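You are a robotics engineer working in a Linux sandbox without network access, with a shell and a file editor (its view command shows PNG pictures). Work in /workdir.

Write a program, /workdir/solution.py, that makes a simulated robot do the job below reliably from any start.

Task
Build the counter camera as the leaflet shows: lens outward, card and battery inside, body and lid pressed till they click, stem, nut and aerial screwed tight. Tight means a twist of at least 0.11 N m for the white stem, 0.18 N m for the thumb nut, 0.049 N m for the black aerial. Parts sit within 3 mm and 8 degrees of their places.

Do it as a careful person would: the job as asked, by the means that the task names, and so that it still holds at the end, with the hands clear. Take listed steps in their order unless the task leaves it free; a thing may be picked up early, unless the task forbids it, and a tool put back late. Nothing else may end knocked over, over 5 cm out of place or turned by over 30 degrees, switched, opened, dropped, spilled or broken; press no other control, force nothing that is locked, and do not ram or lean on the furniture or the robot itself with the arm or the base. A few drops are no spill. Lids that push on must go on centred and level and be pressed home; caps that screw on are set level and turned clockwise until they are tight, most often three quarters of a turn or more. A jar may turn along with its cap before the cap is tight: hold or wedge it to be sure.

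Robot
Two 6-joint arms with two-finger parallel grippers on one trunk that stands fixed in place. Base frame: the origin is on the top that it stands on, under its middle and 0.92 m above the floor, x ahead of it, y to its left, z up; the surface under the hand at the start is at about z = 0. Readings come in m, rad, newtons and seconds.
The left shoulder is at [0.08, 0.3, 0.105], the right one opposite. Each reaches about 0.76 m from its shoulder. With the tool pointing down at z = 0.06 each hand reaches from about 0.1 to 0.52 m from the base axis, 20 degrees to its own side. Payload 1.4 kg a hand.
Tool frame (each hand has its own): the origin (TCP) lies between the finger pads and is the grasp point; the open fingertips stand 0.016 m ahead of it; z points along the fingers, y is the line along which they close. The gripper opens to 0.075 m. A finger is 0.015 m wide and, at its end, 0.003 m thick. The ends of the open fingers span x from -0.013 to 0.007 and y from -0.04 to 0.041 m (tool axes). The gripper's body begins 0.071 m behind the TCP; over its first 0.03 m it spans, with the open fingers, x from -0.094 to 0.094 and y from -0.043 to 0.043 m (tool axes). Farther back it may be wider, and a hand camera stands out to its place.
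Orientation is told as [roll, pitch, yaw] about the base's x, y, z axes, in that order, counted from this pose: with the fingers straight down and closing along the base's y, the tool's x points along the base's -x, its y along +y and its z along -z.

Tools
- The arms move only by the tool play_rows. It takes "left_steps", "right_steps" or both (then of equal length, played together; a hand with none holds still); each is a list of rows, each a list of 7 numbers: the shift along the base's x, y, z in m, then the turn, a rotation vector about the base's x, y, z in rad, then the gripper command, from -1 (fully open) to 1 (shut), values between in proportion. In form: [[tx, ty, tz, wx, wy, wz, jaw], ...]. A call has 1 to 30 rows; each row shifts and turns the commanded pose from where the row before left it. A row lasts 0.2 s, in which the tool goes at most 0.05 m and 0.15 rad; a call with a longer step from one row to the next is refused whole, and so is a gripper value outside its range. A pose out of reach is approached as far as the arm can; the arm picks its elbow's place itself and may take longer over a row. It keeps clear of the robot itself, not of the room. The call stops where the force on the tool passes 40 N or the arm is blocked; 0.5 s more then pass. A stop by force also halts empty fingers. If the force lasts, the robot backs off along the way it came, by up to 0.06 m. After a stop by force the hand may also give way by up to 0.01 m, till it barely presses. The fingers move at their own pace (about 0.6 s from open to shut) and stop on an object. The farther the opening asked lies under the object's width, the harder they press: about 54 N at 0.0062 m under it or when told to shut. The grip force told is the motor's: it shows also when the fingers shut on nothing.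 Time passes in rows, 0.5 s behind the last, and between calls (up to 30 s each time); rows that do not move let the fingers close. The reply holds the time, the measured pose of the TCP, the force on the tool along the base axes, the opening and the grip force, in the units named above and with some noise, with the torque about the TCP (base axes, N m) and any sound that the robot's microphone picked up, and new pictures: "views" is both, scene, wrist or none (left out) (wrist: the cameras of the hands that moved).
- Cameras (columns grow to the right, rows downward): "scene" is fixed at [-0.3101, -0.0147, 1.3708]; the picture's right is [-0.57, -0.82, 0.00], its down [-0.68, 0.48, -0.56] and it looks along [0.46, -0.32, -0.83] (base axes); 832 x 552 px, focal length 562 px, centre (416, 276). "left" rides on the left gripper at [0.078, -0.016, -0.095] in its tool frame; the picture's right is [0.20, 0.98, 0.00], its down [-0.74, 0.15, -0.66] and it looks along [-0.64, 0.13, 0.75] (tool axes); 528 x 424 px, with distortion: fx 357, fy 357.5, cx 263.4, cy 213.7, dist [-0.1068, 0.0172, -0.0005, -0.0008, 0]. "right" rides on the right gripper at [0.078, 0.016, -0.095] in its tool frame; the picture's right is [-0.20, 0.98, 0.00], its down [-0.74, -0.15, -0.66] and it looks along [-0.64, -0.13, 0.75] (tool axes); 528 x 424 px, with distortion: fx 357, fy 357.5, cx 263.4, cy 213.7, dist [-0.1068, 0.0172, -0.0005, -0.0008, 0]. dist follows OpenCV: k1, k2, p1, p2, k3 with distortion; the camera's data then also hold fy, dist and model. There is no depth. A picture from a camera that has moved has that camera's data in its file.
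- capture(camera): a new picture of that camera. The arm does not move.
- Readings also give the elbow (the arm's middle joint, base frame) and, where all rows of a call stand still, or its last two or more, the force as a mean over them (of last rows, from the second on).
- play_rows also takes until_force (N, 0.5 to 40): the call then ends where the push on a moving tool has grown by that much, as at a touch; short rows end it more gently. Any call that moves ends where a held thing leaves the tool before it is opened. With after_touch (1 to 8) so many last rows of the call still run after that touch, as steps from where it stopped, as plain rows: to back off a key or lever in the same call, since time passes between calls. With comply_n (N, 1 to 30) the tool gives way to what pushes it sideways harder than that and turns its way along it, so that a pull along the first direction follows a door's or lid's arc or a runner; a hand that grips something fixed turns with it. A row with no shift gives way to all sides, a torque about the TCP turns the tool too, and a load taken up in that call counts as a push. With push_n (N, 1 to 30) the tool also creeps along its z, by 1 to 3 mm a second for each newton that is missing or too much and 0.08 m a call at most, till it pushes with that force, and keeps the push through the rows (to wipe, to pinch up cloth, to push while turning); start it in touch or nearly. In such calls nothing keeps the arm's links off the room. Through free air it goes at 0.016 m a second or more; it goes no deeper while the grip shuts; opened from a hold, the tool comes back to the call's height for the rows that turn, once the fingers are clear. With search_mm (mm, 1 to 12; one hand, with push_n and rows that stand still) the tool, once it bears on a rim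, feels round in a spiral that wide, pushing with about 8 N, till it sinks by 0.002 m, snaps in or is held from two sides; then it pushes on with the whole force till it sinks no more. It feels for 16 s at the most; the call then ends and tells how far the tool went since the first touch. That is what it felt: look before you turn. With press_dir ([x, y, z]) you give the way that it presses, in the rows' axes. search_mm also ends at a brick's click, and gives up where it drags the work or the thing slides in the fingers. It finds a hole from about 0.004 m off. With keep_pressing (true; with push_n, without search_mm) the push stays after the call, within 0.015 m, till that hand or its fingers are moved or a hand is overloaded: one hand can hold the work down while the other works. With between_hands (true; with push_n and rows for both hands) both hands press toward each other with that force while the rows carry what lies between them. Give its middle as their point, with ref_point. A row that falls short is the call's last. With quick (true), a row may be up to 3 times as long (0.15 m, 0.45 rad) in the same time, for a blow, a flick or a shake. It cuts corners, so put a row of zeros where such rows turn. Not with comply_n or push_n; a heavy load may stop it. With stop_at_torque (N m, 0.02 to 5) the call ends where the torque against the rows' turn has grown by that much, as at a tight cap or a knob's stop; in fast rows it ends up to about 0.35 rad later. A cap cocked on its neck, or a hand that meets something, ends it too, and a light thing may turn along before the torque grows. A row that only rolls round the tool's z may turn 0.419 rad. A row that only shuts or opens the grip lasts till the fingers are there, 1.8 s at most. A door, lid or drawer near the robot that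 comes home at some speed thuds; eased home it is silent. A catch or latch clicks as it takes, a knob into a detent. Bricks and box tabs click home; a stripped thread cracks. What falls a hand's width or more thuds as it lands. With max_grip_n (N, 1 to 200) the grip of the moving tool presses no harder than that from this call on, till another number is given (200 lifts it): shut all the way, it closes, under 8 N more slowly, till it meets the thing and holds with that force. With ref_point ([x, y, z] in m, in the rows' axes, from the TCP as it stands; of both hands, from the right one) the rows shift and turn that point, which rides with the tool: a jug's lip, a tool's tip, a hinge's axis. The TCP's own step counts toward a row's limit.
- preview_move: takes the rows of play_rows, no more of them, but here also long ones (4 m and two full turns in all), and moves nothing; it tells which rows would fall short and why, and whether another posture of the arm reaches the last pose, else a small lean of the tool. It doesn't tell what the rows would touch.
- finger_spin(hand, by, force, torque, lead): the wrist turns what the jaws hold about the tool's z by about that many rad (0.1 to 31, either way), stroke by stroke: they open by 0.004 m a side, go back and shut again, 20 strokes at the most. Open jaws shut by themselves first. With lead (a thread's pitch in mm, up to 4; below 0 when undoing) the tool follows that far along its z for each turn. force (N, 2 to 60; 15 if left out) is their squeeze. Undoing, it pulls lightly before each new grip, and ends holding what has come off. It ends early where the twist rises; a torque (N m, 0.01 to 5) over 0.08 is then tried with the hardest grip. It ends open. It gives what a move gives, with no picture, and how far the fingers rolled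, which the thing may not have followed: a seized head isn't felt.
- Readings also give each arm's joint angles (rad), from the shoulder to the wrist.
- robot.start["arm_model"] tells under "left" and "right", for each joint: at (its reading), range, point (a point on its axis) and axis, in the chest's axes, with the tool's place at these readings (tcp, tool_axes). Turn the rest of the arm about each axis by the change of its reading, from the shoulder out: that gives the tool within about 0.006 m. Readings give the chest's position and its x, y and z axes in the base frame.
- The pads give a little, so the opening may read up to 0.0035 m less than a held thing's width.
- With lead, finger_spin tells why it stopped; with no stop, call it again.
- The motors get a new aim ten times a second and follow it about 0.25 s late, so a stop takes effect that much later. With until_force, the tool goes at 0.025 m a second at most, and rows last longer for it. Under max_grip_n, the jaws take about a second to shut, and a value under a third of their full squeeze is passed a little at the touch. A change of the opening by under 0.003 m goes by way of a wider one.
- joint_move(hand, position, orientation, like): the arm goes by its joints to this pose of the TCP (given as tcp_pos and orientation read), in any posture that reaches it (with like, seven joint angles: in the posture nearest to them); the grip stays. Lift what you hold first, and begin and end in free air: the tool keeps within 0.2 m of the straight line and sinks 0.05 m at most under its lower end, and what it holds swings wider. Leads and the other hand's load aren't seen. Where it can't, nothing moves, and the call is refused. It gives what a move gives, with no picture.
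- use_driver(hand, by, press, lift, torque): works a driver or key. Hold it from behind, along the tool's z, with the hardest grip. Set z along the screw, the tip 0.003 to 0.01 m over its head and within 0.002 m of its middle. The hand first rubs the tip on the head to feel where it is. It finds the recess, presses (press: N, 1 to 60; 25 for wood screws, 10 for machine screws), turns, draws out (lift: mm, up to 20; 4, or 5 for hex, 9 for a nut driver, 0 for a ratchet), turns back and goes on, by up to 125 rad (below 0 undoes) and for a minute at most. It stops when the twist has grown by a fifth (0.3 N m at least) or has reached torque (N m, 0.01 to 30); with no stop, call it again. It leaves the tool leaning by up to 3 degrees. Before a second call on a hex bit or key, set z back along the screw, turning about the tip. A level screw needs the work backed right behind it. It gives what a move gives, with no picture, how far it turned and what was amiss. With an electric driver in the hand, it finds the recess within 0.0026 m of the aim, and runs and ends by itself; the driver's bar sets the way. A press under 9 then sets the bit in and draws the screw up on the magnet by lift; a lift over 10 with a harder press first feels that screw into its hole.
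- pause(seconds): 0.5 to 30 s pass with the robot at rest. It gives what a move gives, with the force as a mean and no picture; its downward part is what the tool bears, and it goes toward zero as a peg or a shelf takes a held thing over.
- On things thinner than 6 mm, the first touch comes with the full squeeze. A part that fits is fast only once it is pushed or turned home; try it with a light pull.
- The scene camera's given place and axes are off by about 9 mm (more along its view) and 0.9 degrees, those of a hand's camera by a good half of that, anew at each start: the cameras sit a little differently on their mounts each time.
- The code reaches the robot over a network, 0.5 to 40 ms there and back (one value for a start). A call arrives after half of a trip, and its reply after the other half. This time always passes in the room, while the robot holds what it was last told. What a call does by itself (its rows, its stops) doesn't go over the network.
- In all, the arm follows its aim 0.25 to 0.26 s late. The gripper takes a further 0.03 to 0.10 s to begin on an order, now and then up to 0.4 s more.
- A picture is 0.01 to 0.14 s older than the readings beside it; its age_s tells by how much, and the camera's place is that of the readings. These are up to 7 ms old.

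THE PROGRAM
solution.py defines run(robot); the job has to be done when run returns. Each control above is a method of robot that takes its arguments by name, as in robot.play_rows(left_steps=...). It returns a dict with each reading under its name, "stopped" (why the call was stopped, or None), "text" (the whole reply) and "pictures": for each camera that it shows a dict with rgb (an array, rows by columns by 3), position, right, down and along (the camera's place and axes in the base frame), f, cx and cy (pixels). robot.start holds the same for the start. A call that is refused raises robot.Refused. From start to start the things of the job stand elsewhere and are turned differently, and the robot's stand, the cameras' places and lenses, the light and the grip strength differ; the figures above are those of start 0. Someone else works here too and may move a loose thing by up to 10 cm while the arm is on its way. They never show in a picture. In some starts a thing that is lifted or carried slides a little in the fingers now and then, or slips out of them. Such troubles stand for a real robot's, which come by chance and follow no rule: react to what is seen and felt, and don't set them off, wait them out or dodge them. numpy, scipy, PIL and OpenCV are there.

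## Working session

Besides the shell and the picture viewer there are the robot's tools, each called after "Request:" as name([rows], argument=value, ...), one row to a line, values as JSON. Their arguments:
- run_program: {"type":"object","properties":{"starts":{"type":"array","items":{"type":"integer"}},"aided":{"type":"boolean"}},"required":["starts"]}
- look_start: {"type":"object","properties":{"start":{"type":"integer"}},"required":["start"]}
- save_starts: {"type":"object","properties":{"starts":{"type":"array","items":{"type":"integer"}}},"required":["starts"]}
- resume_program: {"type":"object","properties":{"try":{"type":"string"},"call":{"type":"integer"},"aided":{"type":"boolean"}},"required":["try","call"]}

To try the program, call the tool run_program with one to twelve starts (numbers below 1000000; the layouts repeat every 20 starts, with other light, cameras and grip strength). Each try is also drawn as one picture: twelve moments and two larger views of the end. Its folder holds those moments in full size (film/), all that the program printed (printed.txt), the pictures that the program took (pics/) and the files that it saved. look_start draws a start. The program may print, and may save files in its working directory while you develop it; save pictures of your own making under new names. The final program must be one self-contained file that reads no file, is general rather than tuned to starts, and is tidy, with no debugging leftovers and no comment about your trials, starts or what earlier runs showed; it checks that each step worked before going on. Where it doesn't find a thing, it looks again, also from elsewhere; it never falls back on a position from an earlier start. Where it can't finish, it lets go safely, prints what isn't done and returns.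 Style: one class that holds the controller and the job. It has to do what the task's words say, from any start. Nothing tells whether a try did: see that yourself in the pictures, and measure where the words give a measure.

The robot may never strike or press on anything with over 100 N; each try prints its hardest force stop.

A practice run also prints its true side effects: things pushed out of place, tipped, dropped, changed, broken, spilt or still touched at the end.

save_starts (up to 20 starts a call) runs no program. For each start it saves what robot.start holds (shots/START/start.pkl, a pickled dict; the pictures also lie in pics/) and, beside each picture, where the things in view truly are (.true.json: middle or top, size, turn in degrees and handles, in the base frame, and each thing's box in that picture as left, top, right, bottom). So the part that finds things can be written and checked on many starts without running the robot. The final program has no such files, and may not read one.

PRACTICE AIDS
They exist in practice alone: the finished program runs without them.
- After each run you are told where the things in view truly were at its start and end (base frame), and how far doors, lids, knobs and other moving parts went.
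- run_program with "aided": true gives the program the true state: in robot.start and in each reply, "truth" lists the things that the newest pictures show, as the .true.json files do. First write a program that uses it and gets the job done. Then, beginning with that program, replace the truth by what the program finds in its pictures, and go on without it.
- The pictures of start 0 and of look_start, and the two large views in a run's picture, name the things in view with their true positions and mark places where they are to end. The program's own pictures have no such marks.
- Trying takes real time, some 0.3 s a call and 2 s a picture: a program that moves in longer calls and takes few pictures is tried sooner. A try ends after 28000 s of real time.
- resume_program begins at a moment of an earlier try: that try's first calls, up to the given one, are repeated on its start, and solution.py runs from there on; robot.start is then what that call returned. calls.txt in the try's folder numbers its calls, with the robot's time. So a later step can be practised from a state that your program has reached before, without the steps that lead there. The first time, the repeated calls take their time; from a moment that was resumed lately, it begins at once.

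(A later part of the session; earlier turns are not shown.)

```bash
cd /workdir; for s in 60 59 72; do echo == $s; grep "^DONE\|^FINAL\|^TRUE" runs/031_start$s/log.txt | cut -c1-220; done; cat devx.py; ls runs/031_start60 | head -20; ls runs/031_start60 | wc -l
```

```text
== 60
DONE stem [393  35  72] y0 t0 | true [399, 32, 73] -70.0 0 rise 0.0 foot -63 stem-foot -7
DONE arm [355  59 102] y-122 t5 | true [362, 56, 101] -122.0 6 rise -2.4 foot -63 stem-foot -7 arm-stem -52
DONE nut [392  35 118] y-120 t1 | true [399, 32, 119] 91.0 0 rise 0.0 foot -64 stem-foot -10 arm-stem -55 nut-stem 165
DONE body [333  83 139] y-129 t1 | true [340, 80, 139] -129.0 0 rise 0.9 foot -64 stem-foot -10 arm-stem -55 nut-stem 165
DONE card [337  79 165] y-129 t0 | true [344, 76, 166] -130.0 0 rise -0.5 foot -64 stem-foot -10 arm-stem -55 nut-stem 165
DONE battery [320  94 153] y-128 t1 | true [327, 91, 154] 51.0 0 rise -1.2 foot -64 stem-foot -10 arm-stem -55 nut-stem 165
== 59
DONE stem [393 -11  72] y0 t0 | true [392, -12, 73] -69.0 0 rise 0.0 foot 78 stem-foot -147
DONE arm [414  26 101] y150 t6 | true [414, 25, 101] 149.0 6 rise -3.4 foot 78 stem-foot -147 arm-stem -142
DONE nut [392 -12 118] y150 t0 | true [392, -12, 119] -42.0 0 rise -0.0 foot 78 stem-foot -146 arm-stem -146 nut-stem 26
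DONE body [433  52 140] y147 t0 | true [434, 51, 139] 146.0 0 rise 0.6 foot 78 stem-foot -146 arm-stem -146 nut-stem 26
DONE card [430  47 166] y147 t0 | true [431, 46, 166] -34.0 0 rise -0.4 foot 78 stem-foot -146 arm-stem -146 nut-stem 26
DONE battery [441  66 153] y148 t1 | true [443, 65, 154] -33.0 0 rise -1.6 foot 78 stem-foot -146 arm-stem -146 nut-stem 26
DONE lid [438  58 178] y147 t0 | true [439, 58, 178] -33.0 0 rise 1.7 foot 78 stem-foot -146 arm-stem -146 nut-stem 26
DONE aerial [417  26 209] y148 t1 | true [418, 26, 209] -42.0 0 rise 0.4 foot 78 stem-foot -146 arm-stem -146 nut-stem 26 aerial-body 171
FINAL foot 78 stem-foot -146 arm-stem -146 nut-stem 26 aerial-body 171
== 72
DONE stem [321   8  72] y0 t0 | true [330, 12, 73] -68.0 0 rise -0.0 foot -70 stem-foot 2
DONE arm [351 -23 101] y45 t6 | true [361, -19, 101] 45.0 6 rise -3.4 foot -70 stem-foot 2 arm-stem 113
DONE nut [320   8 118] y45 t1 | true [330, 12, 119] -161.0 0 rise 0.0 foot -70 stem-foot 0 arm-stem 107 nut-stem -91
DONE body [367 -53 140] y37 t0 | true [377, -48, 139] 38.0 0 rise 0.5 foot -70 stem-foot 0 arm-stem 107 nut-stem -91
DONE card [363 -48 166] y38 t0 | true [374, -44, 166] -142.0 0 rise -0.9 foot -70 stem-foot 0 arm-stem 107 nut-stem -91
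DONE battery [377 -65 154] y37 t0 | true [387, -62, 154] 37.0 0 rise -0.8 foot -70 stem-foot -1 arm-stem 108 nut-stem -90
DONE lid [373 -59 178] y38 t0 | true [382, -55, 177] -142.0 0 rise 1.3 foot -70 stem-foot -1 arm-stem 108 nut-stem -90
DONE aerial [349 -28 209] y38 t0 | true [359, -25, 209] -50.0 0 rise 0.2 foot -70 stem-foot -1 arm-stem 108 nut-stem -90 aerial-body -88
FINAL foot -70 stem-foot -1 arm-stem 108 nut-stem -90 aerial-body -88
"""development hooks: logging, truth, overlays, snapshots"""
import os
os.environ.setdefault('OMP_NUM_THREADS','1');os.environ.setdefault('OPENBLAS_NUM_THREADS','1')
import sys,pickle,time,traceback,builtins
sys.path.insert(0,'/workdir')
import sol
from sol import *
cv2.setNumThreads(1)
np.set_printoptions(linewidth=220,suppress=True,precision=1)
NAMES={'round black foot':'foot','grey arm':'arm','red memory card':'card','orange battery':'battery','white stem':'stem','thumb nut':'nut','white camera body':'body','grey lid':'lid','black aerial':'aerial','blue parts board':'board','blue parts block':'block','camera leaflet':'leaflet'}
def say(*a):
    with open('log.txt','a') as f: builtins.print(*a,file=f)
def _print(*a):
    say('PRINT',*a)
    if not str(a[0]).startswith('Setback'):builtins.print(*a)
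sol.print=_print
def tpose(t): return pose(t['centre'],Z*np.radians(t['yaw']))@lifted(-t['size'][2]/2)
class Dev(CameraBuilder):
    n=0;truth={};t=0;pics=True
    def call(s,tool,**k):
        try:r=super().call(tool,**k)
        except s.robot.Refused as e:
            s.n+=1;say('#%d'%s.n,'REFUSED',tool,str(e)[:200]);raise
        s.n+=1;s.t=r.get('t',s.t)
        for o in r.get('truth',[]):
            if o['name'] in NAMES:
                n=NAMES[o['name']];old=s.truth.get(n);s.truth={**s.truth,n:o}
                if old and s.parent[n] is None and (norm(np.subtract(old['centre'],o['centre']))>.008 or abs(old['tilt']-o['tilt'])>10):say('MOVED',s.n,n,old['centre'],old['yaw'],o['centre'],o['yaw'],o['tilt'])
        if tool=='capture':return r
        extra=[l for l in r['text'].split('\n') if l.strip() and not any(l.startswith(a) for a in('t:','left_','right_','chest','left joints','right joints'))]
        hs=[h for h in SIDE if h+'_steps' in k or k.get('hand')==h]
        o={a:(round(float(b),3) if isinstance(b,float) else b) for a,b in k.items() if 'steps' not in a and a not in('hand','position','orientation','like','press_dir')}
        ex=' | '.join(extra).replace('the commanded pose is now the measured one','cm').replace('stopped in row','STOP').replace(' hand)',')')[:300]
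        say('#%d'%s.n,'t%.0f'%s.t,tool[:4],*['%s n%d %s F%s M%.2f w%.1f g%.0f'%(h[0],len(k.get(h+'_steps',[])),place(s.where(h),PAD[None])[0]*1e3,np.array(r[h+'_contact_force']).round(),r[h+'_torque'][2],r[h+'_width']*1e3,r[h+'_gripper_force']) for h in hs if h+'_torque' in r],o or '',ex)
        if 'heard' in r['text']:say('HEARD',s.n,re.findall('heard: (.*)',r['text']),s.latches)
        return r
    def study(s,h,pic):
        if s.pics:
            os.makedirs('st',exist_ok=True);pickle.dump({k:(v.astype(np.float64) if k=='cov' else v) for k,v in s.__dict__.items() if k not in('robot','lens','reply','zones')}|{'reply':{k:v for k,v in s.reply.items() if k!='pictures'}},open('st/%03d.pkl'%s.n,'wb'))
        held={a.holds:s.value[a.holds] for a in s.arms.values() if a.holds};f=super().study(h,pic)
        for k,v in held.items():
            g=gap(v,s.value[k])*1e3
            if norm(g[:3])>3.5 or norm(g[3:])>100:say('SLID',s.n,k,g)
        say('#%d'%s.n,'  look',h[0],' '.join('%s:%d/%d/%d%s'%(k[:4],v.count,v.quality*100,v.surprise,('w' if v.wide else '')+('' if v.good else '!')) for k,v in f.items()))
        if s.pics:
            im=cv2.resize(pic.rgb[...,::-1],None,fx=2,fy=2,interpolation=cv2.INTER_CUBIC);im=cv2.LUT(im,(255*(np.arange(256)/255.)**.75).astype(np.uint8))
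            for k,v in f.items():
                for (a,b),hit in zip(v.seen.pixels*2+.5,v.hits):cv2.circle(im,(int(a*8),int(b*8)),9,((0,255,0) if v.good else (0,255,255)) if hit else (0,0,255),-1,cv2.LINE_AA,3)
            cv2.imwrite('ov_%03d.jpg'%s.n,im[::-1,::-1],[1,75])
        return f
    def adopt(s,name,hand,fit):
        super().adopt(name,hand,fit);say('ADOPT',s.n,s.tell(name),'merit %.2f'%fit.merit)
    def tell(s,k):
        T=s.where(k);o=s.truth.get(k);c=place(T,SHAPES[k].middle[None]*((1,1,1) if k in s.fallen else (0,0,1)))[0]
        return '%s %s y%.0f t%.0f'%(k,(c*1e3).round().astype(int),heading(T)/DEG,np.arccos(min(T[2,2],1))/DEG)+(' | true %s %s %s'%([round(v*1e3) for v in o['centre']],o['yaw'],o['tilt']) if o else '')
    def snapshot(s,tag):
        pickle.dump({k:v for k,v in s.__dict__.items() if k!='robot' and k!='lens'},open('snap_%s.pkl'%tag,'wb'));say('=== snapshot',tag,'call',s.n,'t%.0f'%s.t,'cpu%.0f'%time.process_time())
    @classmethod
    def restore(c,robot,path):
        s=c.__new__(c);s.__dict__.update(pickle.load(open(path,'rb')));s.robot=robot
        s.lens=picture(pickle.load(open('/workdir/shots/0/start.pkl','rb'))['pictures']['left']);s.__dict__.setdefault('doubted',{k:[] for k in SHAPES});s.__dict__.setdefault('fallen',set());s.__dict__.setdefault('leeway',0);return s
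    def survey(s):
        super().survey()
        for k in s.known:say('   ',s.tell(k),'trust',s.trust[k])
    def assemble(s,name):
        s.snapshot(name);super().assemble(name);say('DONE',s.tell(name),'rise %.1f'%(s.rise(name)*1e3),s.yaws())
    def yaws(s):
        y={k:s.truth.get(k,{}).get('yaw',0) for k in SHAPES};w=lambda a,b:'%s-%s %.0f'%(a,b,wrapped(y[a]-y[b],360))
        return 'foot %.0f '%y['foot']+' '.join(w(a,b) for a,b in(('stem','foot'),('arm','stem'),('nut','stem'),('aerial','body')) if a in s.mounted)
    def secure(s):
        s.snapshot('secure');super().secure();say('BEARINGS',np.array(s.bearings)/DEG);say('FINAL',s.yaws())
    def tap(s,name):
        say('TAP',s.n,name);super().tap(name)
    def swing_back(s):
        say('SWING',s.n,np.array(s.bearings)/DEG);super().swing_back()
    def poll_leaflet(s,h,pic):
        super().poll_leaflet(h,pic)
        if 'leaflet' in s.known:say('ADOPT',s.n,s.tell('leaflet'))
    def tug(s,name):
        say('TUG',s.n,name,s.latches);super().tug(name);say('TUGGED',s.n,s.latches)
    def choose_bearing(s):
        super().choose_bearing();say('bearing %.0f'%(heading(s.where('stem'))/DEG))
    def pick(s,name,p):
        T=s.where(name)@p.grip;say('PICK',s.n,p.hand,name,'pad',place(p.grip,PAD[None])[0]*1e3,'z',p.grip[:3,2],'lean %.0f'%(np.arccos(-T[2,2])/DEG),'w%.0f'%(p.width*1e3),'worth %.2f'%p.worth,'relay' if p.relay is not None else '',s.tell(name) if name in s.fallen else '');super().pick(name,p)
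    def passing_plan(s,n,h,*a):
        p=super().passing_plan(n,h,*a);say('PASS',s.n,h.hand,p and (p.frame[:3,3]*1e3,p.grip[:3,2],p.width));return p
    def feel_in(s,h,a):
        n=s.arms[h].holds;m=gap(s.seat(n),s.where(n))*1e3;k=s.n;r=super().feel_in(h,a);say('FEEL',k,n,m,r,s.n-k,'->',gap(s.seat(n),s.where(n))[:3]*1e3);return r
    def stroke(s,name,plan,q):
        r=super().stroke(name,plan,q);say('stroke',s.n,name,len(plan.tools),r,'sq%.0f rise %.1f'%(q,s.rise(name)*1e3),'foot',s.truth.get('foot',{}).get('yaw'));return r
    def back_off(s):
        s.snapshot('back%d'%s.n);super().back_off()
    def carry_on(s):
        try:
            for name in SEATS:
                if name not in s.done:s.assemble(name)
            s.persist(s.secure);_print('The camera is built.')
        except RuntimeError as e:_print('Giving up',e,s.done)
        s.stand_back()
def guard(f):
    def run(robot):
        try:f(robot)
        except BaseException:say(traceback.format_exc());builtins.print('EXC',traceback.format_exc()[-300:])
    return run
def resume(robot,run,n,cls=None):
    import glob
    s=(cls or Dev).restore(robot,sorted(glob.glob(f'/workdir/runs/{run}/snap_*.pkl'))[0]);s.__dict__.update(pickle.load(open(f'/workdir/runs/{run}/st/{n:03d}.pkl','rb')));return s
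calls.txt
film
film.png
log.txt
ov_008.jpg
ov_010.jpg
ov_012.jpg
ov_014.jpg
ov_016.jpg
ov_018.jpg
ov_020.jpg
ov_022.jpg
ov_024.jpg
ov_026.jpg
ov_028.jpg
ov_030.jpg
ov_032.jpg
ov_034.jpg
ov_036.jpg
ov_038.jpg
1558
```

```bash
cd /workdir; cat src/a_geometry.py
```

```text
"""Builds the counter camera of the leaflet with two soft arms and their wrist cameras.

One Kalman filter holds what is believed about the arms (base, joint and camera errors) and about
every part. Each picture corrects it by fitting the edges of the parts' shapes and of the fingers.
Lengths are in metres; shapes and the tables that describe them are written in millimetres.
"""
import contextlib
import functools
import itertools
import re
from types import SimpleNamespace as Record

import cv2
import numpy as np
from numpy.linalg import inv, norm, solve
from scipy.sparse.csgraph import shortest_path
from scipy.spatial import ConvexHull
from scipy.spatial.distance import cdist
from scipy.spatial.transform import Rotation

MM = 1e-3
DEG = np.pi / 180
X, Y, Z = np.eye(3)
SIDE = {'left': 1, 'right': -1}
OTHER = {'left': 'right', 'right': 'left'}
JOINTS = [0, 1, 3, 4, 5, 6]
FINGERS_DOWN = np.diag([-1., 1., -1., 1.])
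OPEN = 75 * MM
REST = np.array([-.25, -.25, 1.6, 1.2, np.pi / 2, 0])


# ---------------------------------------------------------------- poses

def unit(v):
    return v / np.maximum(norm(v, axis=-1, keepdims=True), 1e-12)


def pose(shift=(0, 0, 0), turn=(0, 0, 0)):
    """The 4 x 4 poses of shifts and rotation vectors."""
    shift, turn = np.broadcast_arrays(np.asarray(shift, float), np.asarray(turn, float))
    result = np.zeros(shift.shape[:-1] + (4, 4))
    matrices = Rotation.from_rotvec(turn.reshape(-1, 3).copy()).as_matrix()
    result[..., :3, :3] = matrices.reshape(shift.shape + (3,))
    result[..., :3, 3] = shift
    result[..., 3, 3] = 1
    return result


def yawed(angle):
    return pose(turn=np.multiply.outer(angle, Z))


def lifted(height):
    return pose(np.multiply.outer(height, Z))


def from_axes(axes, origin):
    return pose(origin, Rotation.from_matrix(np.transpose(axes)).as_rotvec())


def rotvec(matrices):
    flat = matrices[..., :3, :3].reshape(-1, 3, 3)
    return Rotation.from_matrix(flat).as_rotvec().reshape(matrices.shape[:-2] + (3,))


def gap(start, end):
    """Shift and turn from one pose to another, in the axes of the first."""
    step = inv(start) @ end
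    return np.concatenate([step[..., :3, 3], rotvec(step)], -1)


def nudged(frame, step):
    """A pose moved by a shift and a turn in its own axes."""
    return frame @ pose(step[:3], step[3:])


def place(frame, points):
    """Points given in a frame, told in its parent's axes."""
    return points @ np.swapaxes(frame[..., :3, :3], -1, -2) + frame[..., None, :3, 3]


def skew(v):
    return np.cross(np.eye(3), v)


def adjoint(frame):
    turn = frame[:3, :3]
    return np.block([[turn, skew(frame[:3, 3]) @ turn], [np.zeros((3, 3)), turn]])


def heading(frame):
    return np.arctan2(frame[..., 1, 0], frame[..., 0, 0])


def levelled(frame):
    return pose(frame[:3, 3], heading(frame) * Z)


def wrapped(angle, period=2 * np.pi):
    return (angle + period / 2) % period - period / 2


def spaced(start, end, count):
    return start + np.multiply.outer((np.arange(count) + .5) / count, np.subtract(end, start))


# ---------------------------------------------------------------- shapes
# An edge point is a row: centre of its rounding, tangent, the normals of its two faces, radius of
# the rounding, and for the outline of a rod the side on which it lies.

def edge(start, end, first, second, soft, step=3 * MM):
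    count = int(np.clip(round(norm(end - start) / step), 2, 15 + 120 * norm(end - start)))
    inward = soft * (first + second) / (1 + first @ second)
    rest = np.r_[unit(end - start), first, second, soft, 0]
    return [np.r_[point - inward, rest] for point in spaced(start, end, count)]


def solid(corners, edges, frame=np.eye(4)):
    """A convex piece; without corners it is a hollow, of which only the rim counts."""
    edges = np.reshape(edges, (-1, 14))
    edges[:, :3] = place(frame, edges[:, :3])
    for column in (3, 6, 9):
        edges[:, column:column + 3] = edges[:, column:column + 3] @ frame[:3, :3].T
    planes = np.tile([0, 0, 0, 1. if corners is None else -1.], (18, 1))
    if corners is not None:
        corners = place(frame, np.asarray(corners))
        faces = np.unique(ConvexHull(corners).equations.round(5), axis=0)
        planes[:len(faces)] = faces
    return Record(corners=corners, edges=edges, planes=planes)


def box(x, y, z, soft=0., frame=np.eye(4), hollow=False):
    """A box between the given bounds; a single number stands for plus and minus that."""
    low, high = np.array([(-v, v) if np.isscalar(v) else v for v in (x, y, z)]).T * MM
    middle, half, soft, edges = (low + high) / 2, (high - low) / 2, soft * MM, []
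    for along, u, v in itertools.product(range(3), (-1, 1), (-1, 1)):
        first, second = np.eye(3)[(along + 1) % 3] * u, np.eye(3)[(along + 2) % 3] * v
        centre = middle + (first + second) * half
        reach = np.eye(3)[along] * max(half[along] - soft - .5 * MM, .1 * MM)
        if hollow:
            if first[2] + second[2] <= 0:
                continue
            first, second = (n if n[2] else -n for n in (first, second))
        edges += edge(centre - reach, centre + reach, first, second, soft)
    return solid(None if hollow else list(itertools.product(*zip(low, high))), edges, frame)


def rod(radius, z, soft=0., top=None, rims=(0, 1), frame=np.eye(4), hollow=False):
    """A cylinder or cone along the z axis of a frame."""
    radii, z, soft = np.array([radius, top or radius]) * MM, np.array(z) * MM, soft * MM
    edges = []
    for end in (1,) if hollow else rims:
        up = 2 * end - 1
        for angle in spaced(0, 2 * np.pi, int(np.clip(radius * 2.2, 12, 70))):
            out = np.array([np.cos(angle), np.sin(angle), 0])
            centre = out * (radii[end] - soft) + Z * (z[end] - up * soft)
            edges.append(np.r_[centre, np.cross(Z, out), up * Z, -out if hollow else out, soft, 0])
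    if hollow:
        return solid(None, edges, frame)
    count = int(np.clip((z[1] - z[0]) / (2.5 * MM), 3, 20))
    for height, r in spaced(np.array([z[0] + soft, radii[0]]), [z[1] - soft, radii[1]], count):
        edges += [np.r_[Z * height, Z, np.zeros(6), r, side] for side in (-1, 1)]
    ring = [(np.cos(angle), np.sin(angle)) for angle in spaced(0, 2 * np.pi, 16)]
    corners = [(r * c, r * s, height) for r, height in zip(radii, z) for c, s in ring]
    return solid(corners, edges, frame)


def shape(*solids):
    edges = np.vstack([piece.edges for piece in solids])
    corners = np.vstack([piece.corners for piece in solids if piece.corners is not None])
    planes, size = np.array([piece.planes for piece in solids]), np.ptp(corners, axis=0)
    cloud = corners.min(0) + np.random.default_rng(0).random((int(size.max() * 2e4), 3)) * size
    depth = -(np.c_[cloud, np.ones(len(cloud))] @ np.swapaxes(planes, 1, 2)).max(2)
    inside = np.abs(depth[0]) < 3 * MM if size.max() > .3 else depth.max(0) > 0
    return Record(solids=solids, edges=edges, corners=corners, planes=planes,
                  skin=np.vstack([corners, edges[edges[:, 13] == 0, :3][::2]]),
                  inner=cloud[inside][:50 + int(size.max() / (2 * MM))],
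                  owner=np.repeat(range(len(solids)), [len(piece.edges) for piece in solids]),
                  middle=corners.min(0) + size / 2, radius=norm(size) / 2, girth=np.median(size))


# Sections of a finger: z, x of its sloping side, y of its inner and outer face.
FINGER = np.array([[16, -3.6, 0, 2.6], [8, -12.2, 0, 4.3], [-11.5, -29, .6, 7.6],
                   [-26, -42.5, 1.7, 13.3], [-45, -56.5, 2.6, 21.5], [-71, -62, 3, 29]]) * MM
FINGER_FRONT = 7 * MM


@functools.lru_cache(maxsize=64)
def fingers(width):
    """Both fingers in the tool frame, with points all over them for clearance checks."""
    solids, skin = [], []
    for side in (-1, 1):
        rings = np.array([[(x, side * (width / 2 + y), z) for x, y in
                           ((back, inner), (FINGER_FRONT, inner), (FINGER_FRONT, outer), (back, outer))]
                          for z, back, inner, outer in FINGER])
        for level, (upper, lower) in enumerate(zip(rings, rings[1:])):
            middle, edges = (upper + lower) / 2, []
            for k in range(3 if level < 4 else 0):
                normals = unit(np.cross(lower[k] - upper[k], middle[[k - 1, k + 1]] - middle[k]))
                normals *= np.sign(normals @ (middle[k] - middle.mean(0)))[:, None]
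                edges += edge(upper[k], lower[k], *normals, .8 * MM)
            solids.append(solid(np.vstack([upper, lower]), edges))
            for ring in np.linspace(upper, lower, 3, endpoint=False):
                count = 3 + level // 2 * 2
                skin += [np.linspace(ring[0], ring[1], count), np.linspace(ring[3], ring[2], count)]
    result = shape(*solids)
    result.skin = np.vstack(skin)
    return result


# Balls (x, y, z, radius) that cover the left gripper's body and camera, in its tool frame.
GRIPPER = np.array([(x, y, -84, 15) for x in (-80, -60, -40, -20, 0, 18) for y in (-30, -10, 10, 30)]
                   + [(-44, 0, z, 33) for z in (-110, -135, -160, -185)]
                   + [(-80, 0, -106, 20), (82, -17, -101, 21), (52, -12, -108, 11), (25, -8, -114, 11),
                      (12, -18, -62, 14)]) * MM

LENS = pose((0, -33 * MM, 35.6 * MM), 90 * DEG * X)
BOSS = pose((0, 44.3 * MM, 0))
SHEET = pose(-96.5 * MM * Y, 63 * DEG * X) @ pose(148.5 * MM * Y)
SHAPES = {
    'foot': shape(rod(62, (0, 13), 2), rod(13.5, (13, 22)), rod(3.4, (22, 34), 1, rims=(1,))),
    'stem': shape(rod(11, (0, 75), .4), rod(2.9, (75, 100.7), .5)),
    'arm': shape(rod(13, (0, 14), frame=BOSS), rod(3, (0, 14), frame=BOSS, hollow=True),
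                 box(12, (-2.3, 36), (0, 5.6)), box(24.4, (-57, -2.3), (0, 13.6))),
    'nut': shape(rod(14.7, (3.3, 15)), rod(3, (0, 15), hollow=True), solid(rod(7, (0, 3.3)).corners, [])),
    'body': shape(box(28, (-33, 38.3), (9.3, 61), .5), box(24.4, (-29.3, 12.8), (61, 67)),
                  box(20, (-20.3, 25.7), (0, 9.3)), box(17.8, (-26, -6.4), (20, 66.3), hollow=True),
                  rod(2.9, (61, 72.5), 1, frame=pose((0, 29.5 * MM, 0))),
                  rod(19.6, (0, 3.3), frame=LENS), rod(9.4, (3.3, 7.4), frame=LENS)),
    'card': shape(box(12, 1, (0, 32))),
    'battery': shape(box(17, 9, (0, 57), 2.1)),
    'lid': shape(box(28, 25, (0, 23), 1.5)),
    'aerial': shape(rod(6.7, (0, 42), rims=(0,)), rod(6.7, (42, 52), top=5.5, rims=()),
                    rod(5.5, (52, 87.3), 1, top=4.2, rims=(1,))),
    'board': shape(box(59.7, 119.7, (0, 8), 1.8),
                   *(box((-55.5, 2), (y - 2.5, y + 2.5), (8, 12.6)) for y in (22.5, -54.7, -80))),
    'block': shape(box(26, 50, (0, 20), .7), box(18.6, (13.3, 34.2), (5, 20), hollow=True)),
    'leaflet': shape(box(210, 148.5, (-2, 0), frame=SHEET),
                     solid([(x, y, z) for x in (-.21, .21) for y, z in ((-.094, 0), (.0965, 0), (.03, .24))], [])),
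}

# The shapes of fallen parts, with the rims that tell which way up they lie.
FALLEN_SHAPES = {**SHAPES, **{name: shape(*SHAPES[name].solids, *rims) for name, rims in {
    'arm': [box(20.4, (-53, -6.3), (6, 13.6), hollow=True), rod(3, (-14, 0), frame=BOSS @ FINGERS_DOWN, hollow=True)],
    'nut': [rod(radius, (-3, 0), frame=FINGERS_DOWN, hollow=True) for radius in (3, 7)],
    'lid': [box(24.7, 21.3, (-20, 0), frame=FINGERS_DOWN, hollow=True)],
}.items()}}
# Marks near the lower ends of parts, on both faces: where they are, and whether they are light or dark.
MARKS = {'battery': (spaced((0, 9, 11), (0, 9, 22), 8) * MM, -1), 'card': (spaced((-8, 1, 3.5), (8, 1, 3.5), 12) * MM, 2)}
# The turns, in degrees, that bring parts into the ways in which they may lie after a fall.
TUMBLES = {
    'stem': [90 * X],
    'arm': [180 * X],
    'nut': [90 * X, 180 * X],
    'body': [-90 * X, 90 * X, -90 * Y, 90 * Y, 180 * X],
    'card': [90 * X, 90 * Y],
    'battery': [90 * X, 90 * Y, 180 * X],
    'lid': [90 * X, 90 * Y, 180 * X],
    'aerial': [90 * X],
}

# The colour of each thing against the counter's, as logarithms of lightness, warmth and greenness, and their spread.
BLUE, GREY = ((.1, -.5, .08), (.7, .17, .15)), ((.3, .12, 0), (.33, .12, .08))
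COLOURS = {
    'leaflet': ((.85, .2, 0), (.45, .2, .1)),
    'board': BLUE,
    'block': BLUE,
    'foot': ((-.42, .16, 0), (.33, .13, .08)),
    'body': ((.7, .2, 0), (.55, .15, .08)),
    'stem': ((.9, .2, 0), (.45, .15, .08)),
    'arm': GREY,
    'lid': GREY,
    'battery': ((0, 1.55, .18), (1.2, .6, .25)),
    'aerial': ((-.75, .08, 0), (.5, .22, .1)),
    'nut': ((-.8, .13, 0), (.45, .17, .1)),
    'card': ((-.2, .8, -.45), (1., .7, .28)),
}
TINTS = np.array([[1 / 3, 1, -.5], [1 / 3, 0, 1], [1 / 3, -1, -.5]], np.float32)

# Room that the arms keep out of: the robot's mast and arm sockets, the counter's back and the goods on the left.
KEEP_OUT = [shape(rod(54, (0, 100)), rod(40, (100, 500), top=105, frame=pose(10 * MM * X))),
            *(shape(rod(60, (0, 135), frame=pose((.06, side * .3, 0)))) for side in (1, -1)),
            shape(box((660, 800), 900, (0, 300))), shape(box((-100, 700), (560, 900), (0, 250)))]
# Room in which things may stand that have not been seen yet: the parts, and the leaflet behind them.
UNEXPLORED = [shape(box((100, 700), 600, (0, 115))),
              shape(solid([(x, y, z) for x, z in ((.46, 0), (.58, .27), (.7, .27), (.7, 0)) for y in (-.31, .31)], []))]
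# The low goods on the right, from their near edge on.
GOODS = shape(box((60, 700), (-600, 0), (0, 55)))


def middle_of(name, frames):
    return place(frames, SHAPES[name].middle[None])[..., 0, :]


def grounded(name, frame):
    """A thing's pose, shifted so that it rests on the counter with its middle over the origin."""
    return pose(-np.r_[middle_of(name, frame)[:2], place(frame, SHAPES[name].corners)[:, 2].min()]) @ frame


def level_axes(name, frame):
    """The counter's axes in the middle of a thing at a pose, told in its own frame."""
    return inv(frame) @ pose(middle_of(name, frame))


def distances(form, frame, points):
    """How far points are at least from a shape; negative inside it."""
    local = place(inv(frame), points.reshape(-1, 3))
    result = norm(local - form.middle, axis=1) - form.radius
    near = result < 70 * MM
    planes = form.planes.reshape(-1, 4)
    heights = local[near] @ planes[:, :3].T + planes[:, 3]
    result[near] = heights.reshape(-1, *form.planes.shape[:2]).max(2).min(1)
    return result.reshape(points.shape[:-1])


# ---------------------------------------------------------------- pictures

def picture(data):
    """A wrist picture with its lens data and colour gradients."""
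    tone = cv2.GaussianBlur(16 * np.sqrt(data['rgb'].astype(np.float32) + 8), (0, 0), .7)
    slopes = [cv2.Sobel(tone, cv2.CV_32F, dx, 1 - dx, scale=1 / 8) for dx in (1, 0)]
    return Record(rgb=data['rgb'], slopes=slopes, ridges=None,
                  tints=np.log(cv2.blur(data['rgb'], (3, 3)) + np.float32(6)) @ TINTS,
                  focal=np.array([data['f'], data['fy']]), centre=np.array([data['cx'], data['cy']]),
                  dist=np.array(data['dist'], float), size=np.array(data['rgb'].shape[1::-1]))


def project(pic, points):
    """Pixels of points given in the camera's frame."""
    flat = points[..., :2] / np.maximum(points[..., 2:], MM)
    k1, k2, p1, p2, _ = pic.dist
    square = np.minimum((flat ** 2).sum(-1, keepdims=True), 1.8)
    scale = 1 + square * (k1 + square * k2) + 2 * (flat * (p2, p1)).sum(-1, keepdims=True)
    return pic.centre + pic.focal * (flat * scale + square * (p2, p1))


def rays(pic, pixels):
    flat = (np.asarray(pixels, float).reshape(-1, 1, 2) - pic.centre) / pic.focal
    flat = cv2.undistortPoints(flat, np.eye(3), pic.dist)[:, 0]
    return unit(np.c_[flat, np.ones(len(flat))])


def in_view(pic, points, border=4):
    """Which points fall on the picture, above the strip that the gripper's rail covers."""
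    pixels = project(pic, points)
    inside = (pixels > border) & (pixels < pic.size * (1, .87) - border)
    return inside.all(-1) & (points[..., 2] > 30 * MM)


def sample(image, pixels):
    grid = pixels.reshape(len(pixels), -1, 2).astype(np.float32)
    values = cv2.remap(image, grid, None, cv2.INTER_LINEAR, borderMode=cv2.BORDER_REPLICATE)
    return values.reshape(pixels.shape[:-1] + (-1,))


def likeness(name, tints):
    """How well tints, told against the counter's, match a thing's colour: 0 to 1."""
    middle, spread = np.array(COLOURS[name], np.float32)
    return np.exp(-.7 * np.square(np.square((tints - middle) / spread).sum(-1)))


def silhouette(pic, form, frame):
    """The pixels that a shape covers, given its frame in camera axes, with a little to spare."""
    mask = np.zeros(pic.size[::-1], np.uint8)
    for piece in form.solids:
        if piece.corners is not None:
            cloud = place(frame, np.linspace(piece.corners[:, None], piece.corners, 5).reshape(-1, 3))
            cloud = cloud[norm(cloud[:, :2], axis=1) < 1.3 * cloud[:, 2]]
            if len(cloud) > 2:
                cv2.fillConvexPoly(mask, cv2.convexHull(project(pic, cloud).astype(np.int32)), 1)
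    return cv2.dilate(mask, np.ones((7, 7))) > 0


def moved_planes(planes, frame, grow):
    result = planes @ inv(frame)
    result[..., 3] -= grow
    return result


def behind_solids(points, planes):
    """For each point and solid: does the solid lie between the origin and the point?"""
    rate = (points @ planes[..., :3].reshape(-1, 3).T).reshape(len(points), *planes.shape[:2])
    rate = np.where(np.abs(rate) < 1e-9, 1e-9, rate)
    cut = -planes[..., 3] / rate
    return np.where(rate < 0, cut, 0).max(-1).clip(0) < np.where(rate > 0, cut, 1).min(-1).clip(None, 1)


def behind_balls(points, balls):
    way = unit(points)
    along = (way @ balls[:, :3].T).clip(0, norm(points, axis=1)[:, None])
    return (norm(along[..., None] * way[:, None] - balls[:, :3], axis=2) < balls[:, 3]).any(1)


def outline(pic, form, frame, screen=None):
    """The edge points of a shape that show, given its frame and what screens it in camera axes."""
    centre, tangent, first, second = np.split(form.edges[:, :12], 4, axis=1)
    radius, side = form.edges[:, 12:13], form.edges[:, 13]
    sight = inv(frame)[:3, 3] - centre
    facing = np.array([(normal * unit(sight)).sum(1) for normal in (first, second)])
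    rim = (side != 0) | (facing.min(0) < .06)
    across = unit(np.cross(tangent, sight))
    toward = np.cross(across, tangent)
    across *= np.where(side != 0, side, np.sign((across * (first + second)).sum(1) + 1e-12))[:, None]
    lean = radius / np.maximum((toward * sight).sum(1, keepdims=True), radius + 1e-6)
    graze = across * np.sqrt(1 - lean ** 2) + toward * lean
    local = centre + radius * np.where(rim[:, None], graze, unit(first + second))
    points = place(frame, local)
    kept = np.flatnonzero(((side != 0) | (facing.max(0) > .06)) & in_view(pic, points))
    own = behind_solids(points[kept], moved_planes(form.planes, frame, -.4 * MM))
    own[np.arange(len(kept)), form.owner[kept]] = False
    kept = kept[~own.any(1)]
    if screen is not None:
        hidden = behind_solids(points[kept], screen.planes).any(1) | behind_balls(points[kept], screen.balls)
        kept = kept[~hidden]
    local, points, pixels = local[kept], points[kept], project(pic, points[kept])
    flow = np.stack([project(pic, points + 1e-5 * axis) - pixels for axis in frame[:3, :3].T], -1) / 1e-5
    normal = unit((flow @ tangent[kept, :, None])[:, ::-1, 0] * (1, -1))
    normal *= np.sign((normal * (flow @ across[kept, :, None])[..., 0]).sum(1))[:, None]
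    flow = np.concatenate([flow, np.cross(local[:, None], flow)], -1)
    return Record(index=kept, local=local, tangent=tangent[kept], pixels=pixels, normal=normal, rim=rim[kept], flow=flow,
                  rows=(normal[:, None] @ flow)[:, 0])


def edge_candidates(pic, seen, reach):
    """Offsets and weights of the picture's edges along the normal of each edge point."""
    offsets = np.arange(-reach - .5, reach + .6, .5)
    normal = seen.normal[:, None]
    along = normal[..., ::-1] * (1, -1)
    line = seen.pixels[:, None] + offsets[:, None] * normal
    dx, dy = (sum(sample(slope, line + k * along) for k in (-1.5, 0, 1.5)) / 3 for slope in pic.slopes)
    strength, astray = (norm(dx * way[..., :1] + dy * way[..., 1:], axis=-1) for way in (normal, along))
    before, here, after = strength[:, :-2], strength[:, 1:-1], strength[:, 2:]
    peak = (here >= before) & (here > after) & (here > 2) & (here > 1.6 * astray[:, 1:-1])
    refined = offsets[1:-1] + .25 * (before - after) / np.minimum(before - 2 * here + after, -1e-6)
    return np.where(peak, refined, 0), peak * (np.minimum(here, 20) / 20) ** .8


def best_shift(pic, pixels, directions, weights, spread):
    """The shift in the picture, likely under a 2 x 2 covariance, at which an outline fits best."""
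    pad = 64
    if pic.ridges is None:
        pic.ridges = []
        for angle in np.arange(8) * np.pi / 8:
            c, s, (dx, dy) = np.float32(np.cos(angle)), np.float32(np.sin(angle)), pic.slopes
            ridge = (norm(c * dx + s * dy, axis=2) - norm(c * dy - s * dx, axis=2) - .7).clip(0, 5) / 5
            pic.ridges.append(np.pad(cv2.GaussianBlur(cv2.dilate(ridge, np.ones((3, 3))), (0, 0), 1.2), pad))
    span = int(min(3.5 * np.sqrt(spread.diagonal().max()) + 2, pad))
    bins = np.round(np.arctan2(directions[:, 0], -directions[:, 1]) * 8 / np.pi).astype(int) % 8
    score = np.zeros((2 * span + 1, 2 * span + 1), np.float32)
    for (u, v), k, weight in zip(pixels.clip(0, pic.size - 1).round().astype(int) + pad, bins, weights.tolist()):
        score += weight * pic.ridges[k][v - span:v + span + 1, u - span:u + span + 1]
    shifts = np.stack(np.meshgrid(*[np.arange(-span, span + 1)] * 2), -1)
    score = score / weights.sum() - .012 * ((shifts @ inv(spread + 4 * np.eye(2))) * shifts).sum(-1)
    best = np.unravel_index(score.argmax(), score.shape)
    return shifts[best], score[best]


def slide(pic, form, frame, spread, screen):
    """Moves and turns an uncertain shape to where its outline fits best as a whole."""
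    seen = outline(pic, form, frame, screen)
    if len(seen.index) < 12:
        return None
    flow = seen.flow.mean(0)
    blur = flow @ spread @ flow.T
    gain = spread @ flow.T @ inv(blur + 2 * np.eye(2))
    sizes, axes = np.linalg.eigh(spread - gain @ flow @ spread)
    root = axes * np.sqrt(sizes.clip(0))
    _, warps, ways = np.linalg.svd(seen.rows @ root / np.sqrt(len(seen.rows)), full_matrices=False)
    if blur.trace() < 4 and warps[0] < 1.2:
        return Record(frame=frame, spread=spread, score=0)
    counts = np.minimum(np.floor(warps / 1.2), (5, 3, 1, 0, 0, 0)).astype(int)
    grid = np.array(list(itertools.product(*(np.arange(-n, n + 1) * 2.6 / (n + .5) for n in counts))))
    root, few, found = root @ ways.T, slice(None, None, len(seen.rows) // 120 + 1), []
    for point in grid[norm(grid, axis=1) < 2.7]:
        trial = nudged(frame, root @ point)
        pixels, ahead = (project(pic, place(trial, seen.local[few] + k * MM * seen.tangent[few])) for k in (0, 1))
        shift, score = best_shift(pic, pixels, ahead - pixels, np.where(seen.rim[few], 1., .5), blur)
        found.append((score - .012 * point @ point, nudged(trial, gain @ shift)))
    score, frame = max(found, key=lambda pair: pair[0])
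    root = root / (counts + 1)
    return Record(frame=frame, spread=root @ root.T, score=score)


def align(pic, form, expected, spread, screen, start=None):
    """Fits a shape's pose in the camera's frame to the picture's edges, given a prior on it."""
    start = start or slide(pic, form, expected, spread, screen)
    if start is None:
        return None
    frame, prior, blur = start.frame, inv(spread + 1e-10 * np.eye(6)), None
    for _ in range(3):
        seen = outline(pic, form, frame, screen)
        if len(seen.index) < 12:
            return None
        if blur is None:
            blur = np.sqrt(((seen.rows @ start.spread) * seen.rows).sum(1)).clip(0, 5)[:, None]
        blur = np.full((len(seen.index), 1), blur.mean()) if len(blur) != len(seen.index) else blur
        offsets, weights = edge_candidates(pic, seen, np.ceil(2.5 + 2 * blur.max()))
        known, step = gap(expected, frame), np.zeros(6)
        for _ in range(5):
            width = .8 + blur
            miss = offsets - (seen.rows @ step)[:, None]
            share = weights * np.exp(-.5 * (miss / width) ** 2)
            share /= share.sum(1, keepdims=True) + .06
            trust = np.where(seen.rim, 1., .35) / (.8 * width[:, 0]) ** 2
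            information = seen.rows.T @ (seen.rows * (trust * share.sum(1))[:, None])
            pull = seen.rows.T @ (trust * (share * offsets).sum(1))
            step = solve(information + prior, pull - prior @ known)
            blur = blur * .72
        frame = nudged(frame, step)
    hits = ((np.abs(miss) < 1.1) & (weights > 0)).any(1)
    count = np.where(seen.rim, 1., .3)
    return Record(frame=frame, information=information, pull=pull - information @ step, seen=seen, hits=hits,
                  quality=hits @ count / count.sum(), count=count.sum())
```

```bash
cd /workdir; export OMP_NUM_THREADS=1; cat mont.py; R=runs/031_start60; python3 mont.py v/m.png 3 0.55 0 $R/ov_617.jpg $R/ov_622.jpg $R/ov_626.jpg $R/ov_647.jpg $R/ov_729.jpg $R/ov_743.jpg $R/ov_746.jpg $R/ov_758.jpg $R/ov_766.jpg
```

```text
import sys,cv2,numpy as np
def montage(ims,out,cols=3,labels=None):
    h=max(i.shape[0] for i in ims);w=max(i.shape[1] for i in ims);rows=-(-len(ims)//cols)
    M=np.zeros((rows*h,cols*w,3),np.uint8)
    for k,i in enumerate(ims):
        y,x=k//cols*h,k%cols*w;M[y:y+i.shape[0],x:x+i.shape[1]]=i
        if labels: cv2.putText(M,str(labels[k]),(x+4,y+16),0,0.55,(0,255,255),1,cv2.LINE_AA)
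    cv2.imwrite(out,M)
if __name__=='__main__':
    out,cols,sc,flip=sys.argv[1],int(sys.argv[2]),float(sys.argv[3]),int(sys.argv[4]);fs=sys.argv[5:]
    ims=[cv2.resize(cv2.imread(f),None,fx=sc,fy=sc,interpolation=cv2.INTER_CUBIC if sc>1 else cv2.INTER_AREA) for f in fs]
    if flip: ims=[i[::-1,::-1] for i in ims]
    montage(ims,out,cols,[f.split('/')[-1][:-4] for f in fs])
```

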